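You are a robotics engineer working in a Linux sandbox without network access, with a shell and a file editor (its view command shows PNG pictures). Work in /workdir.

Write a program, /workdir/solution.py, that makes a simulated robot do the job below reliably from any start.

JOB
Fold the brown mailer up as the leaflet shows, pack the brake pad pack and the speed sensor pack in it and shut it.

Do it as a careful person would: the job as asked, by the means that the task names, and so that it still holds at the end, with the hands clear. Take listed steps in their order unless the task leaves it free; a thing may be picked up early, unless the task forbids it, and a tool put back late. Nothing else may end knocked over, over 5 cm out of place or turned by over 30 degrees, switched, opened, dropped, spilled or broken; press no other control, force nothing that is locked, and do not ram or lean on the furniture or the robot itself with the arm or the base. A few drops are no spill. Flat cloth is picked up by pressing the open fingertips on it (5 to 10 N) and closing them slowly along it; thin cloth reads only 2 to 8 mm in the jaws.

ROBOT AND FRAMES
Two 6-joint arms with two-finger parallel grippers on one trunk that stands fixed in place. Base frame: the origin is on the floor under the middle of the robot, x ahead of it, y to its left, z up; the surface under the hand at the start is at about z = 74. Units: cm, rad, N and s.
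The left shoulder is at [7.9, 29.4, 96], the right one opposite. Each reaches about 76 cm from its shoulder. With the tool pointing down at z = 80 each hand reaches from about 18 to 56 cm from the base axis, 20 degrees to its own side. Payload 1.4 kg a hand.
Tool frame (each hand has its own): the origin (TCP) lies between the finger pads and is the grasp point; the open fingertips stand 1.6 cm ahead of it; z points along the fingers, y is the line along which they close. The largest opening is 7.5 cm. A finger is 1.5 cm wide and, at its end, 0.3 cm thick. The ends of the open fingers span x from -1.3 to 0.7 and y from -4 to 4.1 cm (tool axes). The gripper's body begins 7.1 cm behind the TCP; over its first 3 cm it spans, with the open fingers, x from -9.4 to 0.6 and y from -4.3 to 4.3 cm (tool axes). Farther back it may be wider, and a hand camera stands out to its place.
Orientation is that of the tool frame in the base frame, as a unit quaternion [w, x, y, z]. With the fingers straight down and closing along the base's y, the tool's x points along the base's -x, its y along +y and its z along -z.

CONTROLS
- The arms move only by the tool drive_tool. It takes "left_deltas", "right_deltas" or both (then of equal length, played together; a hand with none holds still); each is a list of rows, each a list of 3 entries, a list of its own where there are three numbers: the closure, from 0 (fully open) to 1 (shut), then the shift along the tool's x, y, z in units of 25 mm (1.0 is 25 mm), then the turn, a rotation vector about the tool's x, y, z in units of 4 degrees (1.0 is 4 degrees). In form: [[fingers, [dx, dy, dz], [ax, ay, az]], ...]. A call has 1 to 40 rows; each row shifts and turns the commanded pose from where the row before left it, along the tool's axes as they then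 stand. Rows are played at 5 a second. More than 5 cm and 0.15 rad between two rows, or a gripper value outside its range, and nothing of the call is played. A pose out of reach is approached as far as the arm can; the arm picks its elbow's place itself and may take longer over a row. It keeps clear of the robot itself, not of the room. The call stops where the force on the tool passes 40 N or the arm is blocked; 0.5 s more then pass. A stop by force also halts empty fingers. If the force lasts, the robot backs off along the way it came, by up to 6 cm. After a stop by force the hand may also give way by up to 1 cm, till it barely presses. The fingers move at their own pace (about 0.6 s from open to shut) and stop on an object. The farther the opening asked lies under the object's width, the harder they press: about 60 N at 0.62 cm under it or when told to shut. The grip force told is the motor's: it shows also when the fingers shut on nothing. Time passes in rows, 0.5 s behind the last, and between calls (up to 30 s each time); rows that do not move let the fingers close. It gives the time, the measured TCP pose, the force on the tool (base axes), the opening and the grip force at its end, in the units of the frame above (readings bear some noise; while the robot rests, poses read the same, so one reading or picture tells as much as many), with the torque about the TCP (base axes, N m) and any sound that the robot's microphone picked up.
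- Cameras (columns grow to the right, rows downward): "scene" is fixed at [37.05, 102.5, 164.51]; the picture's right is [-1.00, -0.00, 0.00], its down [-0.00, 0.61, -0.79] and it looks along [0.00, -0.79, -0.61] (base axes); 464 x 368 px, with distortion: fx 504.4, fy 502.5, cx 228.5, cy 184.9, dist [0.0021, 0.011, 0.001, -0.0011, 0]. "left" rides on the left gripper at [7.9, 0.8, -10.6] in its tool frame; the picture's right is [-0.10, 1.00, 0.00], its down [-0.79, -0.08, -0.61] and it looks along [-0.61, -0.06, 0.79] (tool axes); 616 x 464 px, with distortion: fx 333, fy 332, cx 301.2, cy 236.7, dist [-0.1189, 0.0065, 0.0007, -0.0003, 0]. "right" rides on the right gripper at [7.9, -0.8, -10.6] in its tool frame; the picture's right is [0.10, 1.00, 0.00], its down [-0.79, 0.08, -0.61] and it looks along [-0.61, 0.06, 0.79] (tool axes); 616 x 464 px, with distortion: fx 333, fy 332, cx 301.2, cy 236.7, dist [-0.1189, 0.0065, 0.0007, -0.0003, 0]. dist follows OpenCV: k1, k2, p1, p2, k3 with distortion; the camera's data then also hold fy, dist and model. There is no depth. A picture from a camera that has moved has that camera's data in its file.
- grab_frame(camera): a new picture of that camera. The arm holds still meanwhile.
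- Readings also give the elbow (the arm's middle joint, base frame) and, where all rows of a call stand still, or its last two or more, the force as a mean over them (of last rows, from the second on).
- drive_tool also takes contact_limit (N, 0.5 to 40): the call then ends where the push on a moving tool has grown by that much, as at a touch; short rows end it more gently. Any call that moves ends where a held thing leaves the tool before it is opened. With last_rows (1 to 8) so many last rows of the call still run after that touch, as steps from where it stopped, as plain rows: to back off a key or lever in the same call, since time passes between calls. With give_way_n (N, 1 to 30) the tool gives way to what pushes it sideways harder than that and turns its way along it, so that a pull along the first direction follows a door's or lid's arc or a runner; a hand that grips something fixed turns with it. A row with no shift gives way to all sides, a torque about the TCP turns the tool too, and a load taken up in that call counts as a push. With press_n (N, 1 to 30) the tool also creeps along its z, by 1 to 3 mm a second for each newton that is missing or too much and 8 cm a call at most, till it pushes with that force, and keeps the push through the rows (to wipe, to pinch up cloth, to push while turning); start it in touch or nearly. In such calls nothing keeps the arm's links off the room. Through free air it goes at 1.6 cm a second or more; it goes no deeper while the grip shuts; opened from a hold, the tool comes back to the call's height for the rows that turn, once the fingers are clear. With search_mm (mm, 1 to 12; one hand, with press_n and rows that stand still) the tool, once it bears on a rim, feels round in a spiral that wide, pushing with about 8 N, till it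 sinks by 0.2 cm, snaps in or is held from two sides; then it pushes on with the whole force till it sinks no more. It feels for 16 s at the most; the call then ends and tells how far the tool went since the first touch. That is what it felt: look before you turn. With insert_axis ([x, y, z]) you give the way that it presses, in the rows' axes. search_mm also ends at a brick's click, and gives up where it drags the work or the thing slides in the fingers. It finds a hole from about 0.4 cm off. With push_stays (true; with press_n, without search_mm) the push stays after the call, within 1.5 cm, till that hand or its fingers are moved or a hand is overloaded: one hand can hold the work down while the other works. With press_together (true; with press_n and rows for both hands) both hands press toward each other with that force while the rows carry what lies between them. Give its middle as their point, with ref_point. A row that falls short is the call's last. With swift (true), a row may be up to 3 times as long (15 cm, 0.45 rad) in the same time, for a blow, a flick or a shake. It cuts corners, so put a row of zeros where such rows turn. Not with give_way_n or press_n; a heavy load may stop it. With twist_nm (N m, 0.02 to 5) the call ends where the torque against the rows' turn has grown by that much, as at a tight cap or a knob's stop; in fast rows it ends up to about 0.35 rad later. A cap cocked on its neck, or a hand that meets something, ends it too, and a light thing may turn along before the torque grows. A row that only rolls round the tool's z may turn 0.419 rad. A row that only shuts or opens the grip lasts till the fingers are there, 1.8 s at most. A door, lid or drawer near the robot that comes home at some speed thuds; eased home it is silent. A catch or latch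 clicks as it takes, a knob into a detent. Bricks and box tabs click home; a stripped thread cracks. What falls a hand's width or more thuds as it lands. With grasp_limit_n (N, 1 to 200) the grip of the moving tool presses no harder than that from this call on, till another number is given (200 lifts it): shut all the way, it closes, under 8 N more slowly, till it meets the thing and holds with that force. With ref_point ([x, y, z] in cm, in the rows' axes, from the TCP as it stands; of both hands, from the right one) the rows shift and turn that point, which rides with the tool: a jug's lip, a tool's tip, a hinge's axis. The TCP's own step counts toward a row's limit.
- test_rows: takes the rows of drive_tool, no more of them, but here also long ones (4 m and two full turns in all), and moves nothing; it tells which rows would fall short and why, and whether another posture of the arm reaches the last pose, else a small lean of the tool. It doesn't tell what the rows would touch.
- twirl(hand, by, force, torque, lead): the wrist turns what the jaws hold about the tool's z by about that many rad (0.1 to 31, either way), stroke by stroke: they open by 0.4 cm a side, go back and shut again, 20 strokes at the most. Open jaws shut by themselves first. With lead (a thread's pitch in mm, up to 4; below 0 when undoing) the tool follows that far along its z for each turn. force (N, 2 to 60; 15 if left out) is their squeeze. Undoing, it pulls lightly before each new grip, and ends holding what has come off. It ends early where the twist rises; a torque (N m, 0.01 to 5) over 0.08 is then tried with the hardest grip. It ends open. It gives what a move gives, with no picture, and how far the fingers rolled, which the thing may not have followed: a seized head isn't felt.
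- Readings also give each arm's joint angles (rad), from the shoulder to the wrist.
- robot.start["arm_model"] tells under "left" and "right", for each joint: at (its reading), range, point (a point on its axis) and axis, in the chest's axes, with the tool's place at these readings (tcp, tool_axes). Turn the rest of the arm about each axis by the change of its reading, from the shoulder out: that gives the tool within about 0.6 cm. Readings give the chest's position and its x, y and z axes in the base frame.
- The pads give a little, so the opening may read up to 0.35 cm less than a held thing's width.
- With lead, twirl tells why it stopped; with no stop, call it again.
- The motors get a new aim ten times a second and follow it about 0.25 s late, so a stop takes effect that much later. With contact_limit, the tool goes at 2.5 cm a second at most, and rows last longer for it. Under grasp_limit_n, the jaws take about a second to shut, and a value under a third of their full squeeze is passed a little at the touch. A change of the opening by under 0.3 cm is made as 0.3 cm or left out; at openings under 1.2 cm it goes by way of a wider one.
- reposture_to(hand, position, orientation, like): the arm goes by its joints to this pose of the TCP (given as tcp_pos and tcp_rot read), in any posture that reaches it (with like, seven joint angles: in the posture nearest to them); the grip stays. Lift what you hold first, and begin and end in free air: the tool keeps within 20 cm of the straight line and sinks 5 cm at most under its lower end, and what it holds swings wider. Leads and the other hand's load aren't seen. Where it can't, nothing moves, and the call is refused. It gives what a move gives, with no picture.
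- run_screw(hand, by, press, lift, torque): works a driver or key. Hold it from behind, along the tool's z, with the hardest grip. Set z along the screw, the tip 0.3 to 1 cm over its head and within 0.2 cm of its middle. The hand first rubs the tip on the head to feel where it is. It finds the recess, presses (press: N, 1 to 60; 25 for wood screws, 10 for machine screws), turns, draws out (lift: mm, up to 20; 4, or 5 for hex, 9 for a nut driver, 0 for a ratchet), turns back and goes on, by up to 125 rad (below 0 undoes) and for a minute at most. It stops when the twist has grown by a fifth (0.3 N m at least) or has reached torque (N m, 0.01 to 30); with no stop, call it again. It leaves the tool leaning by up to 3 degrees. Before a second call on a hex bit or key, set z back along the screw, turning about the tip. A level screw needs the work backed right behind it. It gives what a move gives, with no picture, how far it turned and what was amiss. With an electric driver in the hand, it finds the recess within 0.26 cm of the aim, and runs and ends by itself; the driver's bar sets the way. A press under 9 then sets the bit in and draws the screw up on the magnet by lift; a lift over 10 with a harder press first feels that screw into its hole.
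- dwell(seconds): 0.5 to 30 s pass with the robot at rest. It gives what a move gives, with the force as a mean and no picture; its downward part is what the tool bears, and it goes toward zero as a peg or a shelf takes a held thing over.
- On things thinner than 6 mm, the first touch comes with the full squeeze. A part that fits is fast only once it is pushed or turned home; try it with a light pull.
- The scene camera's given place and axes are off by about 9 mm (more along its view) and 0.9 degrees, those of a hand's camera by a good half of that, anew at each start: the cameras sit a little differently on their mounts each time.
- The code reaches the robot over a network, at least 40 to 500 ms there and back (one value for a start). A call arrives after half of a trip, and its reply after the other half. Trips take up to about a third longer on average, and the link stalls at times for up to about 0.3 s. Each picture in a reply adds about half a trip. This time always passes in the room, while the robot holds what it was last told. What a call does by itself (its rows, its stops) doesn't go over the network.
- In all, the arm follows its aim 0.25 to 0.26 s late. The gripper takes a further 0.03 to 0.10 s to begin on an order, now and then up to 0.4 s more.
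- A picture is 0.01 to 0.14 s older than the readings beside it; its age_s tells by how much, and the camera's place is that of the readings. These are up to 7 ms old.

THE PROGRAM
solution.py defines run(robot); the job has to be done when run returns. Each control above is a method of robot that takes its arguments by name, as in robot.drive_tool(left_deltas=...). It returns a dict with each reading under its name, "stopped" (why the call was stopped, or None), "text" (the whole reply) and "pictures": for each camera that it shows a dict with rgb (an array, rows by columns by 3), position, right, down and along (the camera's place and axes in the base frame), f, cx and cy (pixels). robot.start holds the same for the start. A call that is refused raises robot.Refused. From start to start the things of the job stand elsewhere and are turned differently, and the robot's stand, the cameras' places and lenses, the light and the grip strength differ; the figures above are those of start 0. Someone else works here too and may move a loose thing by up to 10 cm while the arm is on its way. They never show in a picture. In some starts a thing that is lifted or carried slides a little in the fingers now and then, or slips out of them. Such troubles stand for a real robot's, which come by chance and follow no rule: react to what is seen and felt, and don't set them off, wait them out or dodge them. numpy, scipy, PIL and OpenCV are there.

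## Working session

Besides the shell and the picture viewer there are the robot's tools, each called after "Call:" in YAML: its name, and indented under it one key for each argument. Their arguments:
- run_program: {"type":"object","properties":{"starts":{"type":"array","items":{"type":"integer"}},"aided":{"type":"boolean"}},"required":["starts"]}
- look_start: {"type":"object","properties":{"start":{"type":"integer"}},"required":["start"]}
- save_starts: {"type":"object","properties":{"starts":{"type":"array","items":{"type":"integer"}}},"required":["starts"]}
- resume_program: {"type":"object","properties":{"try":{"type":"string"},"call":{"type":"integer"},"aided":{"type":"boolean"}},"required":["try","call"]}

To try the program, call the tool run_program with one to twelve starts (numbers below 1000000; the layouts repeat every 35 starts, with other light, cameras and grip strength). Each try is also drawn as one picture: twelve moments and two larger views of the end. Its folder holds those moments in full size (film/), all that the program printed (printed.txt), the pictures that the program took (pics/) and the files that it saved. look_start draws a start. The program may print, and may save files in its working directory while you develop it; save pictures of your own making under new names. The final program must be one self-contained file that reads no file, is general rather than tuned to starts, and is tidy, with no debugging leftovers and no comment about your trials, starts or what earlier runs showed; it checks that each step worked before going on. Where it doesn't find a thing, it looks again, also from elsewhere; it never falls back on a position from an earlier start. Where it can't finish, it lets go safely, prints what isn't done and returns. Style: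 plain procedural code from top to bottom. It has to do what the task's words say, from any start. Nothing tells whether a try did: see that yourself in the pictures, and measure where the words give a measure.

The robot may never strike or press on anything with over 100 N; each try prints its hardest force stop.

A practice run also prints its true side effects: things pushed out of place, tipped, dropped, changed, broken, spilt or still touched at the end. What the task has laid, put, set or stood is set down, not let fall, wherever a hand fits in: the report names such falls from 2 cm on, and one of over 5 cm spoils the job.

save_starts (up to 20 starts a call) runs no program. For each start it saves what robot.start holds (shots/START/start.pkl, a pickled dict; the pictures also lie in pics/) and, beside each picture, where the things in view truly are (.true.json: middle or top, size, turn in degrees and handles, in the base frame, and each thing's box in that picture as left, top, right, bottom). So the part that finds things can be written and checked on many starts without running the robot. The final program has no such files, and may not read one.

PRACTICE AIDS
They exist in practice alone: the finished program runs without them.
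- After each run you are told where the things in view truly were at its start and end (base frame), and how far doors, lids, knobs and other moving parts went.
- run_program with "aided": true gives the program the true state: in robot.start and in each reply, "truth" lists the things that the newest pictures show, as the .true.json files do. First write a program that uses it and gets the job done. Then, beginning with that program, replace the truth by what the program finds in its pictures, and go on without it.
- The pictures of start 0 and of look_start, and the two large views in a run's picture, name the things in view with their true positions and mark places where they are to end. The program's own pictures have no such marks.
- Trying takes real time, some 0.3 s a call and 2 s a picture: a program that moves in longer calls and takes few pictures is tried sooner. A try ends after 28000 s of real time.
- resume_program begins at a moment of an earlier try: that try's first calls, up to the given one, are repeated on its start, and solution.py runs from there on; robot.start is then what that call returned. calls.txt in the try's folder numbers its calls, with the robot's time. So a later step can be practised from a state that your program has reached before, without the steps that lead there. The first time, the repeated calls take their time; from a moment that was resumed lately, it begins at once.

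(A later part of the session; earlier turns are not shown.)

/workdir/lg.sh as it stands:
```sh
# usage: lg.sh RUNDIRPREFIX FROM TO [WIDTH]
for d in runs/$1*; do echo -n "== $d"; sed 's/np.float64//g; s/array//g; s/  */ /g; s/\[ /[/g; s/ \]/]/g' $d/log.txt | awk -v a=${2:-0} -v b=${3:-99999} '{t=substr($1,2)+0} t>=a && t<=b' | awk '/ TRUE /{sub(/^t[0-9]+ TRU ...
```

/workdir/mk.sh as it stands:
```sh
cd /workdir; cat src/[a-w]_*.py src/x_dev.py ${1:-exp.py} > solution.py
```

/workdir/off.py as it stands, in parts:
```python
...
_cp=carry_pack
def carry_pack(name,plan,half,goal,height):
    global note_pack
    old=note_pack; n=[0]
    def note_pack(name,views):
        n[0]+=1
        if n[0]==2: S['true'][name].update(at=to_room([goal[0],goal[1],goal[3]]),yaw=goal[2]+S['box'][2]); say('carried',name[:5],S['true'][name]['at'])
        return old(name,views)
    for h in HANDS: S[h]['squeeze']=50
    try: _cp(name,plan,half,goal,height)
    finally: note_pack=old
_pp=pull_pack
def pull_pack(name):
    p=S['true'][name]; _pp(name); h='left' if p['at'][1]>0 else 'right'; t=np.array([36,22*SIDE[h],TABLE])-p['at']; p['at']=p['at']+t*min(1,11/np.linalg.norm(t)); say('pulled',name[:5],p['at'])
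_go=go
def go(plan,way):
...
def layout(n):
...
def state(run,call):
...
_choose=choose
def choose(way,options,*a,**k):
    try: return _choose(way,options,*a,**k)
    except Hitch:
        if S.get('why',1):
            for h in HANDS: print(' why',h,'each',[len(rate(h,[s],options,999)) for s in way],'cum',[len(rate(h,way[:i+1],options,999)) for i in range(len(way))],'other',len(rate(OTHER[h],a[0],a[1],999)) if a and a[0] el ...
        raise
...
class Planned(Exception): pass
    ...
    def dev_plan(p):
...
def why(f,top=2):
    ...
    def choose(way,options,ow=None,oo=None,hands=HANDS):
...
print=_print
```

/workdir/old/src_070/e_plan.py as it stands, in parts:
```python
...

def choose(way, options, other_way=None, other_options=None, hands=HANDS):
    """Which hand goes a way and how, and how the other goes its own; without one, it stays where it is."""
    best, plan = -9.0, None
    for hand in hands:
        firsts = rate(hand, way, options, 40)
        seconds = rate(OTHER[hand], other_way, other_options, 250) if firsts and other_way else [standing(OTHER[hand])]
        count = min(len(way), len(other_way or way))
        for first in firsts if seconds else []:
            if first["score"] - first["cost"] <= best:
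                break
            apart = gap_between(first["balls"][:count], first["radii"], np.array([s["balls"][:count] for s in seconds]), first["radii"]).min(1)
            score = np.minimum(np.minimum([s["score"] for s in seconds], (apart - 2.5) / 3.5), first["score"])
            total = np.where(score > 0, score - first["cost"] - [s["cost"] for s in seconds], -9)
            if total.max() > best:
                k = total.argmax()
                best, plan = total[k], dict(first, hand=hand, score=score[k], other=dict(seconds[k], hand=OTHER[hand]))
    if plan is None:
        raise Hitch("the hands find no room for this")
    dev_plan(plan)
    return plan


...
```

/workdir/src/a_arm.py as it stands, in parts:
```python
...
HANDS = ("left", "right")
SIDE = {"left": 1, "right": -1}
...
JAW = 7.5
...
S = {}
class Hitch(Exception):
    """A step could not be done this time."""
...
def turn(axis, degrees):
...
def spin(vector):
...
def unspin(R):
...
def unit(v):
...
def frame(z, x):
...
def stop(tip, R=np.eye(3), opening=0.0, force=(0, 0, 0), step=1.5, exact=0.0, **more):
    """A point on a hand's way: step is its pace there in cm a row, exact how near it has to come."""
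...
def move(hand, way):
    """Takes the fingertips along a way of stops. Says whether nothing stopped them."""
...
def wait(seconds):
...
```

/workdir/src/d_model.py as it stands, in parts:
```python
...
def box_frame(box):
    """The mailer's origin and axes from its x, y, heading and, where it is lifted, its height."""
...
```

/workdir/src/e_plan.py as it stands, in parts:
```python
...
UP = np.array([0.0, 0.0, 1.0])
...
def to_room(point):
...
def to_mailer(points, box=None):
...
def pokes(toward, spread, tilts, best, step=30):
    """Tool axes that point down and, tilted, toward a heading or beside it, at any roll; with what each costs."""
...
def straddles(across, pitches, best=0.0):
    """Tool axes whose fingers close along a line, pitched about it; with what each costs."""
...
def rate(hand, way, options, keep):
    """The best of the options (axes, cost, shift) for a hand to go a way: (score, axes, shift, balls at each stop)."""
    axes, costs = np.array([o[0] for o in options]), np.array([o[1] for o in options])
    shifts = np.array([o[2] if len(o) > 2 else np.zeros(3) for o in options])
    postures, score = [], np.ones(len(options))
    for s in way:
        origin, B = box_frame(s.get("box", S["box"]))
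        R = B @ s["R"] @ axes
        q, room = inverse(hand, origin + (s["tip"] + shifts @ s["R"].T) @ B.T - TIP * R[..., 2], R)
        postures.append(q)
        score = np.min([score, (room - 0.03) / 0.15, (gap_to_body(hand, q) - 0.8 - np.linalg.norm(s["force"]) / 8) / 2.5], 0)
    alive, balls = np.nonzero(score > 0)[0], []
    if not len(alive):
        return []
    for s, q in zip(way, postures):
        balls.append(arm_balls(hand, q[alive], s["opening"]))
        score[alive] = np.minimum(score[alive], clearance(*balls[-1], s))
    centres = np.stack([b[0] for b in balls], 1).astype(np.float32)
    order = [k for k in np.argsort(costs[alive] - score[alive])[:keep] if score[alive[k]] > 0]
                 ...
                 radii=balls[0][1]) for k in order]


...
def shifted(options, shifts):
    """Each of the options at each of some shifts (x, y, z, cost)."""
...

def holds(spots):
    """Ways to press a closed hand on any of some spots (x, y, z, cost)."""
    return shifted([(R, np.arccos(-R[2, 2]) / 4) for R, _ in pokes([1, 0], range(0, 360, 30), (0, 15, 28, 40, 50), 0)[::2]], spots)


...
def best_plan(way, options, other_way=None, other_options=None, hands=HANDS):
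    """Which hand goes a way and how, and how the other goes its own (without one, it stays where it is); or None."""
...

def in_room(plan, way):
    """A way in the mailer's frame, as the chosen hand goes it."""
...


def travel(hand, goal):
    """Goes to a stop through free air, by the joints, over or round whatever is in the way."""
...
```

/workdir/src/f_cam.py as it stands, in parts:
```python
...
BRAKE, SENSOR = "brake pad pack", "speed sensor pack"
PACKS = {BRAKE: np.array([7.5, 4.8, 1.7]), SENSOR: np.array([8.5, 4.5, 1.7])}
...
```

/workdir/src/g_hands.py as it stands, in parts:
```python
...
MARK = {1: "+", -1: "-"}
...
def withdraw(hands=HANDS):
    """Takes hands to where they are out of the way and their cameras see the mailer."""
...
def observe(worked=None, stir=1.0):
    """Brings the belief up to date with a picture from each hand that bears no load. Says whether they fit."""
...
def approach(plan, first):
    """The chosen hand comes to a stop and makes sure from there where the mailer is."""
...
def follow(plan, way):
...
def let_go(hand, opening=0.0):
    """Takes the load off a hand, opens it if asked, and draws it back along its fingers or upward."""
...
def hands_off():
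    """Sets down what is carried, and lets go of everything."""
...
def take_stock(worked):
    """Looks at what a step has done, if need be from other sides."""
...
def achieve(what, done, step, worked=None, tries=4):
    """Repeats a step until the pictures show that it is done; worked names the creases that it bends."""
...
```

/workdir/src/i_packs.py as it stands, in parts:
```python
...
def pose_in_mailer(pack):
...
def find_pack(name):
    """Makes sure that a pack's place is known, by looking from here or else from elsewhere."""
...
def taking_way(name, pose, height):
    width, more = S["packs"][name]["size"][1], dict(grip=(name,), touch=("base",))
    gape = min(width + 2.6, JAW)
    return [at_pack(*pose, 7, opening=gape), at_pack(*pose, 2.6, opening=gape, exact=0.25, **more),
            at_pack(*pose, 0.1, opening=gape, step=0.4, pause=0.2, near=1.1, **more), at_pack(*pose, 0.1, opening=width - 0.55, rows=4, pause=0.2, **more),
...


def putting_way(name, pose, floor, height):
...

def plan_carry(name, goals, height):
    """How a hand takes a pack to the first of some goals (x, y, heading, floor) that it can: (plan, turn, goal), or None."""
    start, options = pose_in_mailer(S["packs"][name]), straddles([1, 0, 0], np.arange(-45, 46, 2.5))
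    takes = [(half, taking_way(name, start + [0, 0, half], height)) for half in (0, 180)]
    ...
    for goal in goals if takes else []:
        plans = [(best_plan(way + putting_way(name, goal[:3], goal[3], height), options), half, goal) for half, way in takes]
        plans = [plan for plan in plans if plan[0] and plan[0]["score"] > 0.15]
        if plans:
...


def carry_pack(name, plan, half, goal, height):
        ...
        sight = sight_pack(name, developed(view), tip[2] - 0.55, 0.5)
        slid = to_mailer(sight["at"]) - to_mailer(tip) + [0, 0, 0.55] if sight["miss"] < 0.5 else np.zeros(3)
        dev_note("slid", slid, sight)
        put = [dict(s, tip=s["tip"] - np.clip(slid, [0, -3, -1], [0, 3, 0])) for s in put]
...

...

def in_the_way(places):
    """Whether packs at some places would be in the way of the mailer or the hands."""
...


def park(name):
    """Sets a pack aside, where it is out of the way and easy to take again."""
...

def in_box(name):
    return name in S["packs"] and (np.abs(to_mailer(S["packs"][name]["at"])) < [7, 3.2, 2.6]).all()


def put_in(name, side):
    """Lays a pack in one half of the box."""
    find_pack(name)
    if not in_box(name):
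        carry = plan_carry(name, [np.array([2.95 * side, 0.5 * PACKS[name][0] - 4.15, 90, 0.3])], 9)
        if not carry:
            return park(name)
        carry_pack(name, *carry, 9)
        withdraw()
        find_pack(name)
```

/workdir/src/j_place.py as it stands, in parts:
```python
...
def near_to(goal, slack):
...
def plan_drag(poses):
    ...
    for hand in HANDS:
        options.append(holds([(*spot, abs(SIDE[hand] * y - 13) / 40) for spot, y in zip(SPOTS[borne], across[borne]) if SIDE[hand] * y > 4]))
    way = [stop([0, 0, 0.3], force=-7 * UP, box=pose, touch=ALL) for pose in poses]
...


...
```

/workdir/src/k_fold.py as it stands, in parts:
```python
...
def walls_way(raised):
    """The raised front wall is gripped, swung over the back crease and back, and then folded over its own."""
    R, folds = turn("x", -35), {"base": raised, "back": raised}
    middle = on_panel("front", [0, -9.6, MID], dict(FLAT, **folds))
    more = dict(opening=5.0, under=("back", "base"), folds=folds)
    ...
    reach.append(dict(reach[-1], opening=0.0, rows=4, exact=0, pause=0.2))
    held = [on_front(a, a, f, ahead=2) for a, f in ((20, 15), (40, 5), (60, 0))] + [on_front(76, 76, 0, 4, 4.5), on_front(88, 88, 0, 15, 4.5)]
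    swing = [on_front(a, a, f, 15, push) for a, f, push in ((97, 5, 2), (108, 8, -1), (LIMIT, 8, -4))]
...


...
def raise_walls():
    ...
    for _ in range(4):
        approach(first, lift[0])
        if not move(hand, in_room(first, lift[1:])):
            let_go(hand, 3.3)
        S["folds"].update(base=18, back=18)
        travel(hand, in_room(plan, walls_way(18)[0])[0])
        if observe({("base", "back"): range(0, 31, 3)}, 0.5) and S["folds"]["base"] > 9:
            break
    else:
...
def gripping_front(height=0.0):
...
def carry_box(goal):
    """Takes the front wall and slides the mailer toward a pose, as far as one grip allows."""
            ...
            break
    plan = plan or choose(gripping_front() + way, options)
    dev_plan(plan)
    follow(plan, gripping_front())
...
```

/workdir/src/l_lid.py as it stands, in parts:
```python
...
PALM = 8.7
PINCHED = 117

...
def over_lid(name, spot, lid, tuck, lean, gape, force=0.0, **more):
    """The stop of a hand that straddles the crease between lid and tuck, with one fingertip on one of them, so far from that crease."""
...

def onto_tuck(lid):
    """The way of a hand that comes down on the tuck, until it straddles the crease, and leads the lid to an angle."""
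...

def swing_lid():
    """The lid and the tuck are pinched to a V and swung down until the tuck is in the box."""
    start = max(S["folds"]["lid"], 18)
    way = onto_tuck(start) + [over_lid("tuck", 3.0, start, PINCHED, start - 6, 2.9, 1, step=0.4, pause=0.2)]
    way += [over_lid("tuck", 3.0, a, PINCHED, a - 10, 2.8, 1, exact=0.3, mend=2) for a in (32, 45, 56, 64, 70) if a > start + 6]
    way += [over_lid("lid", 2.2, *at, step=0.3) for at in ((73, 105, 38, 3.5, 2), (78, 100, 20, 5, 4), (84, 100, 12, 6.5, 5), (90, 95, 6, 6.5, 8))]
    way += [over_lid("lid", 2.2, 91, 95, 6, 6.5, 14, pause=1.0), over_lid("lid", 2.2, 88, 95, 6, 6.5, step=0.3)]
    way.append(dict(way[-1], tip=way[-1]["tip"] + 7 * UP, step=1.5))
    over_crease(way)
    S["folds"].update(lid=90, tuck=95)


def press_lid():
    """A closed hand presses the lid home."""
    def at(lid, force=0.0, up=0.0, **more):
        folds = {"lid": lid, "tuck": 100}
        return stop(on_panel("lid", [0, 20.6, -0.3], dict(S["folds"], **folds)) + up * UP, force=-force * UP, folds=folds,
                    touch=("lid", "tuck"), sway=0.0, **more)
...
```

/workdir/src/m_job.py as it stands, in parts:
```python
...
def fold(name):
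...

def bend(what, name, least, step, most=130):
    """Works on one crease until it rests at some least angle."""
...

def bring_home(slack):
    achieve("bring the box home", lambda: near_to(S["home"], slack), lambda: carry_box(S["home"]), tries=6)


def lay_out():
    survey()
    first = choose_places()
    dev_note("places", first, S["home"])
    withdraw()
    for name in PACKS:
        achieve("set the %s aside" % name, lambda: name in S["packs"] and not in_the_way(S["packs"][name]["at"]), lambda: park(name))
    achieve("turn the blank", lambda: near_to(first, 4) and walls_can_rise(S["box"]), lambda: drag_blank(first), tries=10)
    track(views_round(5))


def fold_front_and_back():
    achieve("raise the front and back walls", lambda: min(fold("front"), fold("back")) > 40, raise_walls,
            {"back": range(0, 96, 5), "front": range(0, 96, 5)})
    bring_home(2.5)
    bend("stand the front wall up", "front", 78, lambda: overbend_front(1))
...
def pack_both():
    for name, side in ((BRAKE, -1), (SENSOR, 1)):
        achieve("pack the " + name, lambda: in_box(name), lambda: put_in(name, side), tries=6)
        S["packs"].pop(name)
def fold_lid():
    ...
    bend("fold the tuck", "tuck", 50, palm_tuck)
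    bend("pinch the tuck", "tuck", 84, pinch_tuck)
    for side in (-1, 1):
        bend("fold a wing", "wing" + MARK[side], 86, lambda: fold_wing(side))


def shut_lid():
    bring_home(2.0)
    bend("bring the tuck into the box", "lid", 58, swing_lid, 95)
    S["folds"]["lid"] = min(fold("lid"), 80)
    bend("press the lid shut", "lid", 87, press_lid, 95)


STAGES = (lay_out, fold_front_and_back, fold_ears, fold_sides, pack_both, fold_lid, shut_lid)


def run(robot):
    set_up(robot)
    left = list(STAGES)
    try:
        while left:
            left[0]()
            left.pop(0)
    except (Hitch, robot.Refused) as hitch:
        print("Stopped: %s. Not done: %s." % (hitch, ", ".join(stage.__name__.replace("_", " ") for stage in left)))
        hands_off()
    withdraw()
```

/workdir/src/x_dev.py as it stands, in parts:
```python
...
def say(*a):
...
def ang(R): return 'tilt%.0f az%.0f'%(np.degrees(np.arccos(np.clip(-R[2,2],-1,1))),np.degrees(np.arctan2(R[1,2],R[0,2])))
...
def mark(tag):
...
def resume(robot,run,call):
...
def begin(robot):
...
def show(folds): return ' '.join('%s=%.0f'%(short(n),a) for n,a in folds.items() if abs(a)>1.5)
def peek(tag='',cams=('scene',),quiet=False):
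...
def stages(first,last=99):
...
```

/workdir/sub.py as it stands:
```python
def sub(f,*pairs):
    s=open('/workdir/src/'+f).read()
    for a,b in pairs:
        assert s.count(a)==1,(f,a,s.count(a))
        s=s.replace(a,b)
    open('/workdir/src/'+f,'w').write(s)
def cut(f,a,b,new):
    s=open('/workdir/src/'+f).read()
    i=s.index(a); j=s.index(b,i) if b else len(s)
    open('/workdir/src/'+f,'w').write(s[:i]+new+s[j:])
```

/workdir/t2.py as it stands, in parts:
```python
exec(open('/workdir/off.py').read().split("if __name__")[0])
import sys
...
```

```bash
cd /workdir; cat > t.py <<'E'
exec(open('/workdir/sub.py').read())
cut('l_lid.py','def onto_tuck(lid):','def press_lid','''def swing_lid():
    """The lid and the tuck are pinched to a V and swung down until the tuck is in the box; one finger then presses the lid home."""
    now, tuck = S["folds"]["lid"], S["folds"]["tuck"]
    lid, first = max(now, 14), over_lid("tuck", 3.0, now, tuck, max(now - 3, 11), 4.6)
    way = [dict(first, tip=first["tip"] + up * first["R"][:, 2], exact=exact) for up, exact in ((4, 0), (0.6, 0.2))]
    way += [over_lid("tuck", 3.0, (now + lid) / 2, (tuck + 117) / 2, lid - 3, 4.6, 1.6), over_lid("tuck", 3.0, lid, 117, lid - 3, 4.2, 3.2, exact=0.2, mend=2),
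            over_lid("tuck", 2.9, lid, PINCHED, lid - 3, 2.7, 3, step=0.4, exact=0.2, mend=2)]
    way += [over_lid("tuck", 2.9, a, PINCHED, a - 8 - a / 12, 2.7, 1, exact=0.3, mend=2) for a in (30, 44, 56, 66, 74) if a > lid + 6]
    way += [over_lid("lid", 2.0, *at, step=0.3, exact=0.25) for at in ((77, 118, 46, 2.8, 1), (78, 102, 31, 3.0, 2), (80, 100, 18, 4.5, 3))]
    way += [over_lid("lid", 2.2, *at, step=0.3) for at in ((84, 100, 11, 6.5, 5), (90, 95, 6, 6.5, 8))]
    way += [over_lid("lid", 2.2, 91, 95, 6, 6.5, 14, pause=2.0), over_lid("lid", 2.2, 88, 95, 6, 6.5, step=0.3)]
    way.append(dict(way[-1], tip=way[-1]["tip"] + 7 * UP, step=1.5))
    follow(choose(way, shifted(straddles([0, 1, 0], range(-30, 31, 10)), [(x, 0, 0, abs(x) / 20) for x in (-2, 0, 2)])), way)
    S["folds"].update(lid=90, tuck=90)


''')
sub('l_lid.py',('PINCHED = 117','PINCHED = 132'))
sub('m_job.py',('''    bend("pinch the tuck", "tuck", 84, pinch_tuck)
''',''),('"wing" + MARK[side], 86,','"wing" + MARK[side], 84,'))
sub('i_packs.py',('''straddles([1, 0, 0], np.arange(-45, 46, 2.5))''','''shifted(straddles([1, 0, 0], np.arange(-45, 46, 2.5)), [(0, -1, 0, 0)])'''),
('''        slid = to_mailer(sight["at"]) - to_mailer(tip) + [0, 0, 0.55] if sight["miss"] < 0.5 else np.zeros(3)
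''','''        slid = to_mailer(sight["at"]) - to_mailer(tip) + plan["shift"] + [0, 0, 0.55] if sight["miss"] < 0.5 else np.zeros(3)
        slid[1] -= np.clip(slid[1], -0.2, 0.7)
'''),('0.5 * PACKS[name][0] - 4.15','0.5'))
exec(open('/workdir/off.py').read())
import glob
print(glob.glob('/workdir/runs/105*/state*'))
state('105_start3',int(sorted(glob.glob('/workdir/runs/105*/state*'))[1][-7:-4]))
print(show(S['folds']))
why(swing_lid,1)
E
python3 t.py; grep MARK runs/105*/log.txt
```

```text
['/workdir/runs/105_start3/state_652.pkl', '/workdir/runs/105_start3/state_718.pkl', '/workdir/runs/105_start3/state_807.pkl']
front=89 back=90 tuck=61 fe+=90 be+=90 wing+=90 outer+=90 top+=82 inner+=98 fe-=90 be-=90 wing-=87 outer-=90 top-=82 inner-=98
 left 0.38 tilt10 az0 | 0:joint0.4 q[ 1.4 -0.  -0.9]; 10:0.4 front/fing; 11:0.5 front/fing
 right 0.33 tilt20 az180 | 0:joint0.5 q[1.3 0.2 0.9]; 10:0.3 front/fing; 11:0.4 front/fing
t1222 MARK fold a wing call 652
t1291 MARK fold a wing call 718
t1291 MARK wings call 718
t1360 MARK swung call 807
```

```bash
cd /workdir; cat > exp.py <<'E'
def run(robot):
    resume(robot,'105_start3',718)
    S.update(verbose=3,cam=('scene','right','left'))
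    swing_lid(); S['verbose']=0; take_stock({"lid":range(0,96,5)}); mark('swung')
    wait(20); peek('a',('left','right'))
E
sh mk.sh
```

```text
(no output)
```

Call:
resume_program:
  try: "105_start3"
  call: 718
  aided: true

```text
start 3: the program ran to its end; ended at 1387 s after 104 calls; force stops 0; side effects: none; picture: runs/106_start3/film.png
truly, at the start (base frame, cm): brown mailer middle [45.9, -7.3, 74.1], turned 99.0 degrees; brake pad pack middle [37.6, 42.4, 74.8], turned -130.0 degrees; brown mailer inside top [45.5, -7.4, 74.3], turned 99.0 degrees; speed sensor pack middle [32.6, -32.7, 74.8], turned -109.0 degrees; brown mailer lid middle [29.2, -10.0, 74.1], turned to -0.0 degrees (shut 90.0, open 0.0); brown mailer left lid wing middle [30.7, -20.2, 74.1], turned to 0.0 degrees (shut 90.0, open 0.0); brown mailer back wall middle [37.4, -8.7, 74.1], turned to -0.0 degrees (shut 90.0, open 0.0); brown mailer tuck flap middle [21.2, -11.3, 74.1], turned to -0.0 degrees (shut 90.0, open 0.0); brown mailer left back ear middle [39.4, -20.0, 74.1], turned to 0.0 degrees (shut 90.0, open 0.0); brown mailer right lid wing middle [27.5, 0.2, 74.1], turned to 0.0 degrees (shut 90.0, open 0.0); brown mailer right back ear middle [35.8, 2.7, 74.1], turned to 0.0 degrees (shut 90.0, open 0.0); brown mailer left outer wall middle [47.8, -19.4, 74.1], turned to -0.0 degrees (shut 90.0, open 0.0); brown mailer left wall top middle [48.3, -22.6, 74.1], turned to 0.0 degrees (shut 90.0, open 0.0); brown mailer left inner wall middle [48.8, -25.8, 74.1], turned to 0.0 degrees (shut 90.0, open 0.0); brown mailer right outer wall middle [44.0, 4.8, 74.1], turned to -0.0 degrees (shut 90.0, open 0.0); brown mailer front wall middle [54.3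, -6.0, 74.1], turned to 0.0 degrees (shut 90.0, open 0.0)
truly, at the end (base frame, cm): speed sensor pack middle [41.3, -3.1, 75.1], turned -176.0 degrees; brown mailer right wall top middle [42.9, -8.5, 80.0], turned to 79.8 degrees (shut 90.0, open 0.0); brown mailer left wall top middle [41.5, 9.5, 80.0], turned to 83.3 degrees (shut 90.0, open 0.0); brown mailer right lid wing middle [42.6, -7.5, 78.5], turned to 92.7 degrees (shut 90.0, open 0.0); brown mailer right outer wall middle [43.0, -8.8, 77.1], turned to 89.6 degrees (shut 90.0, open 0.0); brown mailer left lid wing middle [41.4, 8.7, 78.5], turned to 91.3 degrees (shut 90.0, open 0.0); brown mailer left outer wall middle [41.5, 9.9, 77.1], turned to 89.6 degrees (shut 90.0, open 0.0); brown mailer lid middle [42.3, 0.6, 80.6], turned to 82.7 degrees (shut 90.0, open 0.0); brown mailer tuck flap middle [36.9, 0.1, 78.6], turned to 96.0 degrees (shut 90.0, open 0.0); brown mailer front wall middle [36.6, 0.1, 77.0], turned to 89.6 degrees (shut 90.0, open 0.0); brown mailer back wall middle [47.8, 1.0, 77.1], turned to 90.8 degrees (shut 90.0, open 0.0)
truly, parts that move: brown mailer lid turns from 90 (shut) to 0 (open) degrees: -0 at the start, -3.3 to 82.9 on the way, 82.7 at the end; brown mailer left lid wing turns from 90 (shut) to 0 (open) degrees: 0 at the start, 0 to 160.3 on the way, 91.3 at the end; brown mailer back wall turns from 90 (shut) to 0 (open) degrees: -0 at the start, -0 to 91.3 on the way, 90.8 at the end; brown mailer tuck flap turns from 90 (shut) to 0 (open) degrees: -0 at the start, -0 to 134.5 on the way, 96 at the end; brown mailer left back ear turns from 90 (shut) to 0 (open) degrees: 0 at the start, 0 to 89.5 on the way, 89.5 at the end; brown mailer right lid wing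 turns from 90 (shut) to 0 (open) degrees: 0 at the start, 0 to 162.4 on the way, 92.7 at the end; brown mailer right back ear turns from 90 (shut) to 0 (open) degrees: 0 at the start, 0 to 89.5 on the way, 89.5 at the end; brown mailer left outer wall turns from 90 (shut) to 0 (open) degrees: -0 at the start, -0 to 89.6 on the way, 89.6 at the end
```

```bash
cd /workdir; sh lg.sh 106 0 9999 170 | sed 's/ F \[[^]]*\]//' 
```

```text
== runs/106_start3
t1292 plan left 0.38 [-2. 0. 0.] tilt10 az0 
t1301 obs722 lr 0.91 [42.5 0. -89.4] err[0.7 -0.8 -1.5] wing-=87/91 
t1304 [-2. 5.3 19.6] l tip [-1.9 5.4 21.1] op 4.56 0.1 => [41.8 0.8 -88.] tuck=65
t1306 [-2. 3.6 17.1] l tip [-2.7 3.1 16.5] op 4.56 0.0 => [41.8 0.8 -88.] lid=4 tuck=98
t1311 [-2. 2.8 15.2] l tip [-1.9 2.5 15.] op 4.15 0.1 => [42.3 0.2 -89.] lid=8 tuck=113
t1312 [-2. 2.6 14.6] l tip [-2.1 2.6 14.7] op 2.76 0.3 => [42.3 0.2 -89.] tuck=125
t1317 [-2. 0.5 13.2] l tip [-2. 0.6 13.6] op 2.74 3.5 => [42.1 0.3 -87.9] lid=21 tuck=129
t1322 [-2. -1.1 11.7] l tip [-2. -0.9 11.8] op 2.76 2.8 => [42.1 0.2 -88.] lid=35 tuck=134
t1327 [-2. -2.2 10.2] l tip [-1.9 -1.9 10.6] op 2.76 3.1 => [42.2 0.2 -88.] lid=47
t1331 [-2. -2.8 8.7] l tip [-1.8 -2.8 8.7] op 2.76 2.8 => [42.4 0.2 -87.7] lid=61 tuck=130
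t1333 [-2. -3.1 7.5] l tip [-1.9 -3. 7.6] op 2.74 2.8 => [42.6 0.3 -87.5] lid=68
t1337 [-2. -4. 7.2] l tip [-1.9 -4. 7.2] op 2.74 2.8 => [42.6 0.3 -87.3] lid=74 tuck=108
t1342 [-2. -4.4 7.2] l tip [-2. -4.4 7.1] op 3.05 0.7 => [42.6 0.3 -86.7] lid=76 tuck=100
t1346 [-2. -5.3 7.] l tip [-2.1 -5.1 6.9] op 4.46 1.0 => [42.3 0.5 -85.8] 
t1348 [-2. -6.2 6.4] l tip [-2.1 -5.6 6.1] op 6.53 0.7 => [42.3 0.6 -85.6] lid=82 tuck=97
t1350 [-2. -6.3 5.8] l tip [-2.1 -5.8 6.2] op 6.53 0.1 => [42.3 0.6 -85.6] 
t1354 [-2. -6.3 5.6] l tip [-2.3 -5.7 6.2] op 6.53 0.6 => [42.3 0.6 -85.6] 
t1355 [-2. -6.3 6.1] l tip [-2. -5.7 6.4] op 6.53 0.6 => [42.2 0.5 -85.7] 
t1357 [-2. -6.3 13.1] l tip [-1.9 -6.2 13.1] op 6.53 0.0 => [42.2 0.5 -85.6] 
t1365 obs819 lr 0.92 [42.6 -0.1 -86.6] err[0.4 -0.7 -1.1] wing+=89/93 wing-=87/91 lid=84/83 tuck=92/96  M819 => a [42.2 0.6 -85.5] front=90 back=91 lid=83 tuck=96 fe+?=90
```

```bash
cd /workdir; cat > t.py <<'E'
exec(open('/workdir/sub.py').read())
cut('e_plan.py','def choose(','def in_room','''def choose(way, options, other_way=None, other_options=None, hands=HANDS):
    """The best plan; where there is none, a place at which there would be one becomes the box's home."""
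    plan = best_plan(way, options, other_way, other_options, hands)
    if plan:
        dev_plan(plan)
        return plan
    for shift in ((0, 0, 0), (2, 0, 0), (-2, 0, 0), (0, 4, 0), (0, -4, 0), (0, 0, 12), (0, 0, -12), (4, 0, 0)):
        there = [stops and [dict(s, box=S["home"] + shift) for s in stops] for stops in (way, other_way)]
        plan = best_plan(there[0], options, there[1], other_options, hands)
        if plan and plan["score"] > 0.2:
            S["home"] = S["home"] + shift
            break
    raise Hitch("the hands find no room for this")


''')
sub('e_plan.py',('''    postures, score = [], np.ones(len(options))
''','''    costs = costs + 0.25 * (S["attempt"] > 0) * np.random.default_rng(S["attempt"]).random(len(costs))
    postures, score = [], np.ones(len(options))
'''),('''def holds(spots):''','''def holds(spots, tilts=(0, 15, 28, 40, 50)):'''),('range(0, 360, 30), (0, 15, 28, 40, 50), 0)[::2]','range(0, 360, 30), tilts, 0)[::2]'))
sub('j_place.py',('''if SIDE[hand] * y > 4]))''','''if SIDE[hand] * y > 4], (0, 15, 28)))'''))
sub('k_fold.py',('''    plan = plan or choose(gripping_front() + way, options)
''','''    if not plan:
        raise Hitch("no hand reaches the front wall")
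'''),('''        approach(first, lift[0])
        if not move(hand, in_room(first, lift[1:])):
            let_go(hand, 3.3)
        S["folds"].update(base=18, back=18)
        travel(hand, in_room(plan, walls_way(18)[0])[0])
        if observe({("base", "back"): range(0, 31, 3)}, 0.5) and S["folds"]["base"] > 9:
''','''        if S["folds"]["base"] <= 9:
            approach(first, lift[0])
            if not move(hand, in_room(first, lift[1:])):
                let_go(hand, 3.3)
            S["folds"].update(base=18, back=18)
        travel(hand, in_room(plan, walls_way(S["folds"]["base"])[0])[0])
        if observe({("base", "back"): range(0, 61, 3)}, 0.5) and S["folds"]["base"] > 9:
'''),('''    R, folds = turn("x", -35), {"base": raised, "back": raised}
''','''    R, folds = turn("x", -max(35, raised)), {"base": raised, "back": raised}
'''),('''((20, 15), (40, 5), (60, 0))]''','''((20, 15), (40, 5), (60, 0)) if a > raised - 8]'''))
sub('i_packs.py',('''    gape = min(width + 2.6, JAW)
''','''    gape = min(width + (1.2 if max(abs(pose[0]), abs(pose[1])) < 7 else 2.6), JAW)
'''),('''        plans = [(best_plan(way + putting_way(name, goal[:3], goal[3], height), options), half, goal) for half, way in takes]
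''','''        plans = [(best_plan(way + between(way[-1], put[0]) * (height < 5) + put, options), half, goal)
                 for half, way in takes for put in [putting_way(name, goal[:3], goal[3], height)]]
'''),('''def plan_carry(''','''def between(a, b):
    """Some stops on the straight way from one stop to another."""
    return [dict(a, tip=a["tip"] + t * (b["tip"] - a["tip"]), R=a["R"] @ spin(t * unspin(a["R"].T @ b["R"]))) for t in (0.25, 0.5, 0.75)]


def plan_carry('''),
('''def in_box(name):
    return name in S["packs"] and (np.abs(to_mailer(S["packs"][name]["at"])) < [7, 3.2, 2.6]).all()
''','''def in_box(name):
    """Whether a pack lies on the box's floor and leaves room for the tuck behind the front wall."""
    if name not in S["packs"]:
        return False
    at = to_mailer(S["packs"][name]["at"])
    return (np.abs(at) < [7, 3.2, 2.6]).all() and at[1] - PACKS[name][0] / 2 > -5.0
'''),('''    if not in_box(name):
        carry = plan_carry(name, [np.array([2.95 * side, 0.5, 90, 0.3])], 9)
        if not carry:
            return park(name)
        carry_pack(name, *carry, 9)
        withdraw()
        find_pack(name)
''','''    if not in_box(name):
        carry = plan_carry(name, [np.array([2.95 * side, 0.5, 90, 0.3])], 9)
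        if not carry:
            return park(name) if near_to(S["home"], 1.5) else carry_box(S["home"])
        carry_pack(name, *carry, 9)
        withdraw()
        find_pack(name)
'''))
cut('m_job.py','def bend(','def lay_out','''def bring_home(slack):
    achieve("bring the box home", lambda: near_to(S["home"], slack), lambda: carry_box(S["home"]), tries=6)


def bend(what, name, least, step, most=130):
    """Works on one crease until it rests at some least angle."""
    def from_home():
        if S["attempt"]:
            attempt = S["attempt"]
            bring_home(1.5)
            S["attempt"] = attempt
        step()

    achieve(what, lambda: fold(name) >= least, from_home, {name: range(0, most + 1, 5)})


''')
sub('m_job.py',('''    achieve("raise the front and back walls", lambda: min(fold("front"), fold("back")) > 40, raise_walls,
            {"back": range(0, 96, 5), "front": range(0, 96, 5)})
''','''    shapes = [(share * angle, angle) for share in (0, 1) for angle in range(0, 96, 5)]
    achieve("raise the front and back walls", lambda: min(fold("front"), fold("back")) - fold("base") > 40, raise_walls,
            {("base", "back"): shapes, "back": (), "front": range(0, 96, 5)})
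'''))
cut('m_job.py','def shut_lid','STAGES =','''def shut_lid():
    def step():
        if fold("lid") > 72:
            return press_lid()
        if fold("lid") < 25:
            bring_home(2.0)
        swing_lid()

    shapes = [(lid, tuck) for lid in range(0, 66, 8) for tuck in (65, 80)] + [(lid, 178 - lid) for lid in range(70, 92, 3)]
    achieve("shut the lid", lambda: fold("lid") >= 87, step, {("lid", "tuck"): shapes, "lid": (), "tuck": ()}, tries=5)


''')
sub('m_job.py',('''    try:
        while left:
            left[0]()
            left.pop(0)
    except (Hitch, robot.Refused) as hitch:
        print("Stopped: %s. Not done: %s." % (hitch, ", ".join(stage.__name__.replace("_", " ") for stage in left)))
        hands_off()
    withdraw()
''','''    try:
        while left:
            left[0]()
            left.pop(0)
    except (Hitch, robot.Refused) as hitch:
        print("Stopped: %s. Not done: %s." % (hitch, ", ".join(stage.__name__.replace("_", " ") for stage in left)))
    for ending in (hands_off, withdraw) if left else (withdraw,):
        try:
            ending()
        except (Hitch, robot.Refused) as hitch:
            print("While taking the hands away: %s." % hitch)
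'''))
s=open('/workdir/off.py').read().replace("def _x","def _x"); 
exec(open('/workdir/off.py').read())
for lid,tuck in ((35,70),(50,76),(56,76)):
    state('105_start3',718); S['folds'].update(lid=lid,tuck=tuck)
    why(swing_lid,1)
state('106_start3',819); why(press_lid,1)
for run,call in (('092_start3',477),('092_start1',465)):
  for name,side in ((BRAKE,-1),(SENSOR,1)):
        state(run,call)
        c=plan_carry(name,[np.array([2.95*side,.5,90,0.3])],9)
        print(name[:5],'%.2f %s'%(c[0]['score'],ang(c[0]['axes'])) if c else None)
state('092_start3',536); S['packs'][SENSOR]=dict(at=to_room([3,-1.2,0.3]),yaw=S['box'][2]+90,size=PACKS[SENSOR])
c=plan_carry(SENSOR,[np.array([2.95,.5,90,0.3])],9); print('retake','%.2f %s'%(c[0]['score'],ang(c[0]['axes'])) if c else None)
E
python3 t.py | cut -c1-200
```

```text
 left 0.42 tilt0 az0 | 9:0.4 front/fing; 10:0.7 front/fing
 right 0.42 tilt0 az0 | 9:0.4 front/fing; 10:0.7 front/fing
 left 0.42 tilt0 az0 | 7:0.4 front/fing; 8:0.7 front/fing
 right 0.42 tilt0 az0 | 7:0.4 front/fing; 8:0.7 front/fing
 left 0.42 tilt0 az0 | 7:0.4 front/fing; 8:0.7 front/fing
 right 0.42 tilt0 az0 | 7:0.4 front/fing; 8:0.7 front/fing
 left 3.42 tilt15 az30 | 3:3.6 front/fing; 4:3.4 front/fing
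 right 3.42 tilt15 az150 | 3:3.6 front/fing; 4:3.4 front/fing
brake 0.63 tilt30 az90
speed 0.73 tilt32 az90
brake 0.51 tilt30 az90
speed 0.73 tilt32 az90
retake None
```

```bash
cd /workdir; cat > t.py <<'E'
exec(open('/workdir/sub.py').read())
cut('i_packs.py','def pull_pack(name):','def in_the_way','''def slide_pack(name, toward, aside=0.0):
    """A fingertip, pressing on a pack so far from its middle, slides it by a step in the mailer's frame."""
    pack = S["packs"][name]
    end, more = turn("z", pose_in_mailer(pack)[2])[:, 0], dict(grip=(name,), sway=0.03)
    top = to_mailer(pack["at"]) + pack["size"][2] * UP + aside * end * np.sign(end @ toward)
    way = [stop(top + 6 * UP, **more), stop(top + UP, exact=0.3, **more), stop(top, step=0.3, **more), stop(top, force=-5 * UP, **more),
           stop(top + toward, force=3 * unit(toward) - 5 * UP, step=0.8, **more), stop(top + toward, **more), stop(top + toward + 6 * UP, **more)]
    plan = choose(way, pokes([1, 0], range(0, 360, 30), (0, 20, 35, 50), 0))
    del S["packs"][name]
    travel(plan["hand"], in_room(plan, way)[0])
    go(plan, way[1:])


def draw_nearer(name):
    """Slides a pack that no hand can take toward the nearer arm."""
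    at = S["packs"][name]["at"]
    toward = np.array([36, 22 * np.sign(at[1]), at[2]]) - at
    slide_pack(name, toward * min(1, 11 / np.linalg.norm(toward)) @ box_frame(S["box"])[1], 1.5)


''')
sub('i_packs.py',('        pull_pack(name)\n','        draw_nearer(name)\n'),
('''    gape = min(width + (1.2 if max(abs(pose[0]), abs(pose[1])) < 7 else 2.6), JAW)
''','''    gape = min(width + 2.6, JAW)
'''))
cut('i_packs.py','def in_box(name):',None,'''def in_box(name):
    return name in S["packs"] and (np.abs(to_mailer(S["packs"][name]["at"])) < [7, 3.2, 2.6]).all()


def stowed(name):
    """Whether a pack lies in the box and leaves room for the tuck behind the front wall."""
    return in_box(name) and to_mailer(S["packs"][name]["at"])[1] - PACKS[name][0] / 2 > -5.0


def put_in(name, side):
    """Lays a pack in one half of the box."""
    find_pack(name)
    if stowed(name):
        return
    if in_box(name):
        slide_pack(name, np.array([0, 0.8 - to_mailer(S["packs"][name]["at"])[1], 0]))
    else:
        carry = plan_carry(name, [np.array([2.95 * side, 0.5, 90, 0.3])], 9)
        if not carry:
            return park(name) if near_to(S["home"], 1.5) else carry_box(S["home"])
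        carry_pack(name, *carry, 9)
    withdraw()
    find_pack(name)
''')
sub('m_job.py',('lambda: in_box(name), lambda: put_in','lambda: stowed(name), lambda: put_in'))
s=open('/workdir/off.py').read().replace("_pp=pull_pack","_pp=draw_nearer").replace("def pull_pack(name):","def draw_nearer(name):"); open('/workdir/off.py','w').write(s)
exec(open('/workdir/off.py').read())
state('092_start3',536); S['packs'][SENSOR]=dict(at=to_room([3,-1.2,0.3]),yaw=S['box'][2]+90,size=PACKS[SENSOR])
why(lambda: slide_pack(SENSOR,np.array([0,2.,0])),1)
import io,contextlib
for n in range(20):
    layout(n); buf=io.StringIO()
    with contextlib.redirect_stdout(buf):
        try: lay_out(); r='ok'
        except Hitch as e: r='FAIL %s'%e
    L=buf.getvalue().split('\n')
    print(n,r,S['box'].round(),S['home'],[l.split()[3] for l in L if ' plan ' in l],[l[:50] for l in L if 'pulled' in l or ': ' in l and 'plan' not in l][:3])
E
python3 t.py | cut -c1-220
```

```text
 left 1.04 tilt20 az60 | 4:1.0 wing+/body; 5:1.0 wing+/body
 right 1.86 tilt20 az120 | 2:1.9 front/fing; 3:1.9 front/fing; 4:1.9 tuck/arm; 5:1.9 tuck/arm; 6:1.9 tuck/body
0 FAIL could not set the brake pad pack aside [ 40.   8. 168.] [ 42.   0. -90.] ['1.00', '1.00', '1.00', '1.00'] []
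1 FAIL could not set the brake pad pack aside [  50.  -10. -114.] [ 42.   0. -90.] ['1.00', '1.00', '1.00', '1.00'] []
2 FAIL could not set the brake pad pack aside [52. -7. 73.] [ 42.   0. -90.] ['1.00', '1.00', '1.00', '1.00'] []
3 FAIL could not set the speed sensor pack aside [46. -7. 99.] [ 42.   0. -90.] ['1.00', '1.00', '1.00', '1.00'] []
4 FAIL could not set the brake pad pack aside [ 45. -20. 153.] [ 42.   0. -90.] ['0.82', '0.82', '0.82', '0.82'] []
5 FAIL could not set the brake pad pack aside [49. -6. -7.] [ 42.   0. -90.] ['1.00', '1.00', '1.00', '1.00'] []
6 FAIL could not set the brake pad pack aside [  44.  -11. -117.] [ 42.   0. -90.] ['1.00', '1.00', '1.00', '1.00'] []
7 FAIL could not set the brake pad pack aside [  31.  -22. -129.] [ 42.   0. -90.] ['0.99', '1.00', '1.00', '0.99'] []
8 FAIL could not set the brake pad pack aside [ 49.   2. -58.] [ 42.   0. -90.] ['1.00', '1.00', '1.00', '1.00'] []
9 FAIL could not set the brake pad pack aside [ 40.  10. 155.] [ 42.   0. -90.] ['1.00', '1.00', '1.00', '1.00'] []
10 FAIL could not set the brake pad pack aside [ 36.  -4. -82.] [ 42.   0. -90.] ['1.00', '1.00', '1.00', '1.00'] []
11 FAIL could not set the brake pad pack aside [ 42. -10. -89.] [ 42.   0. -90.] ['1.00', '1.00', '1.00', '1.00'] []
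12 FAIL could not set the speed sensor pack aside [ 45. -10.   6.] [ 42.   0. -90.] ['1.00', '1.00', '1.00', '1.00'] []
13 FAIL could not set the speed sensor pack aside [  27.   40. -170.] [ 42.   0. -90.] ['1.00', '1.00', '1.00', '1.00'] []
14 FAIL could not set the brake pad pack aside [  49.    8. -155.] [ 42.   0. -90.] ['1.00', '1.00', '1.00', '1.00'] []
15 FAIL could not set the brake pad pack aside [  37.  -20. -140.] [ 42.   0. -90.] ['1.00', '1.00', '1.00', '1.00'] []
16 FAIL could not set the brake pad pack aside [  40.   -3. -119.] [ 42.   0. -90.] ['1.00', '1.00', '1.00', '1.00'] []
17 FAIL could not set the brake pad pack aside [ 36.   3. -81.] [ 42.   0. -90.] ['1.00', '1.00', '1.00', '1.00'] []
18 FAIL could not set the speed sensor pack aside [40.  7.  1.] [ 42.   0. -90.] ['1.00', '1.00', '1.00', '1.00'] []
19 FAIL could not set the brake pad pack aside [ 37.   1. -64.] [ 42.   0. -90.] ['1.00', '1.00', '1.00', '1.00'] []
```

```bash
cd /workdir; python3 - <<'E'
s=open('off.py').read()
i=s.index('def carry_pack'); j=s.index('_pp=')
s=s[:i]+'''def carry_pack(name,plan,half,goal,height):
    for h in HANDS: S[h]['squeeze']=50
    _cp(name,plan,half,goal,height)
    S['true'][name].update(at=to_room([goal[0],goal[1],goal[3]]),yaw=goal[2]+S['box'][2]); say('carried',name[:5],S['true'][name]['at'])
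'''+s[j:]
open('off.py','w').write(s)
E
cat > t.py <<'E'
exec(open('/workdir/off.py').read())
import io,contextlib,sys
for n in map(int,sys.argv[1:]):
    layout(n); buf=io.StringIO()
    with contextlib.redirect_stdout(buf):
        try: lay_out(); r='ok'
        except Hitch as e: r='FAIL %s'%e
    L=buf.getvalue().split('\n')
    print(n,r,S['box'].round(),S['home'],' '.join(l.split()[3] for l in L if ' plan ' in l),[l[:50] for l in L if 'pulled' in l or ': ' in l and 'plan' not in l][:3])
E
nproc; (python3 t.py 0 1 2 3 4 5 6 & python3 t.py 7 8 9 10 11 12 13 & python3 t.py 14 15 16 17 18 19; wait) | sort -n | cut -c1-220
```

```text
2
0 ok [ 42.   0. 148.] [ 42.   0. -90.] 1.00 1.00 1.00 []
1 ok [  42.    0. -212.] [ 42.   0. -90.] 1.00 1.00 1.00 1.00 []
2 ok [42.  0. 32.] [ 42.   0. -90.] 1.00 1.00 1.00 []
3 ok [ 42.   0. 148.] [ 42.   0. -90.] 1.00 1.00 []
4 ok [ 42.   0. 148.] [ 42.   0. -90.] 0.82 1.00 []
5 ok [42.  0. 32.] [ 42.   0. -90.] 1.00 1.00 1.00 []
6 ok [  42.    0. -212.] [ 42.   0. -90.] 1.00 1.00 1.00 1.00 []
7 ok [  42.    0. -212.] [ 42.   0. -90.] 0.99 1.00 1.00 []
8 ok [42.  0. 32.] [ 42.   0. -90.] 1.00 1.00 1.00 []
9 ok [ 42.   0. 148.] [ 42.   0. -90.] 1.00 1.00 1.00 []
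10 ok [42.  0. 32.] [ 42.   0. -90.] 1.00 1.00 1.00 []
11 ok [42.  0. 32.] [ 42.   0. -90.] 1.00 1.00 1.00 1.00 []
12 ok [42.  0. 32.] [ 42.   0. -90.] 1.00 1.00 []
13 ok [  42.    0. -212.] [ 42.   0. -90.] 1.00 1.00 []
14 ok [  42.    0. -212.] [ 42.   0. -90.] 1.00 1.00 1.00 []
15 ok [  42.    0. -212.] [ 42.   0. -90.] 1.00 0.99 []
16 ok [  42.    0. -212.] [ 42.   0. -90.] 1.00 1.00 1.00 1.00 []
17 ok [42.  0. 32.] [ 42.   0. -90.] 1.00 1.00 1.00 []
18 ok [42.  0. 32.] [ 42.   0. -90.] 1.00 1.00 []
19 ok [42.  0. 32.] [ 42.   0. -90.] 1.00 1.00 1.00 1.00 []
```

```bash
cd /workdir; cat > exp_full.py <<'E'
def run(robot):
    begin(robot); stages(0); wait(10); peek('end',('left','right'))
E
sh mk.sh exp_full.py
```

```text
(no output)
```

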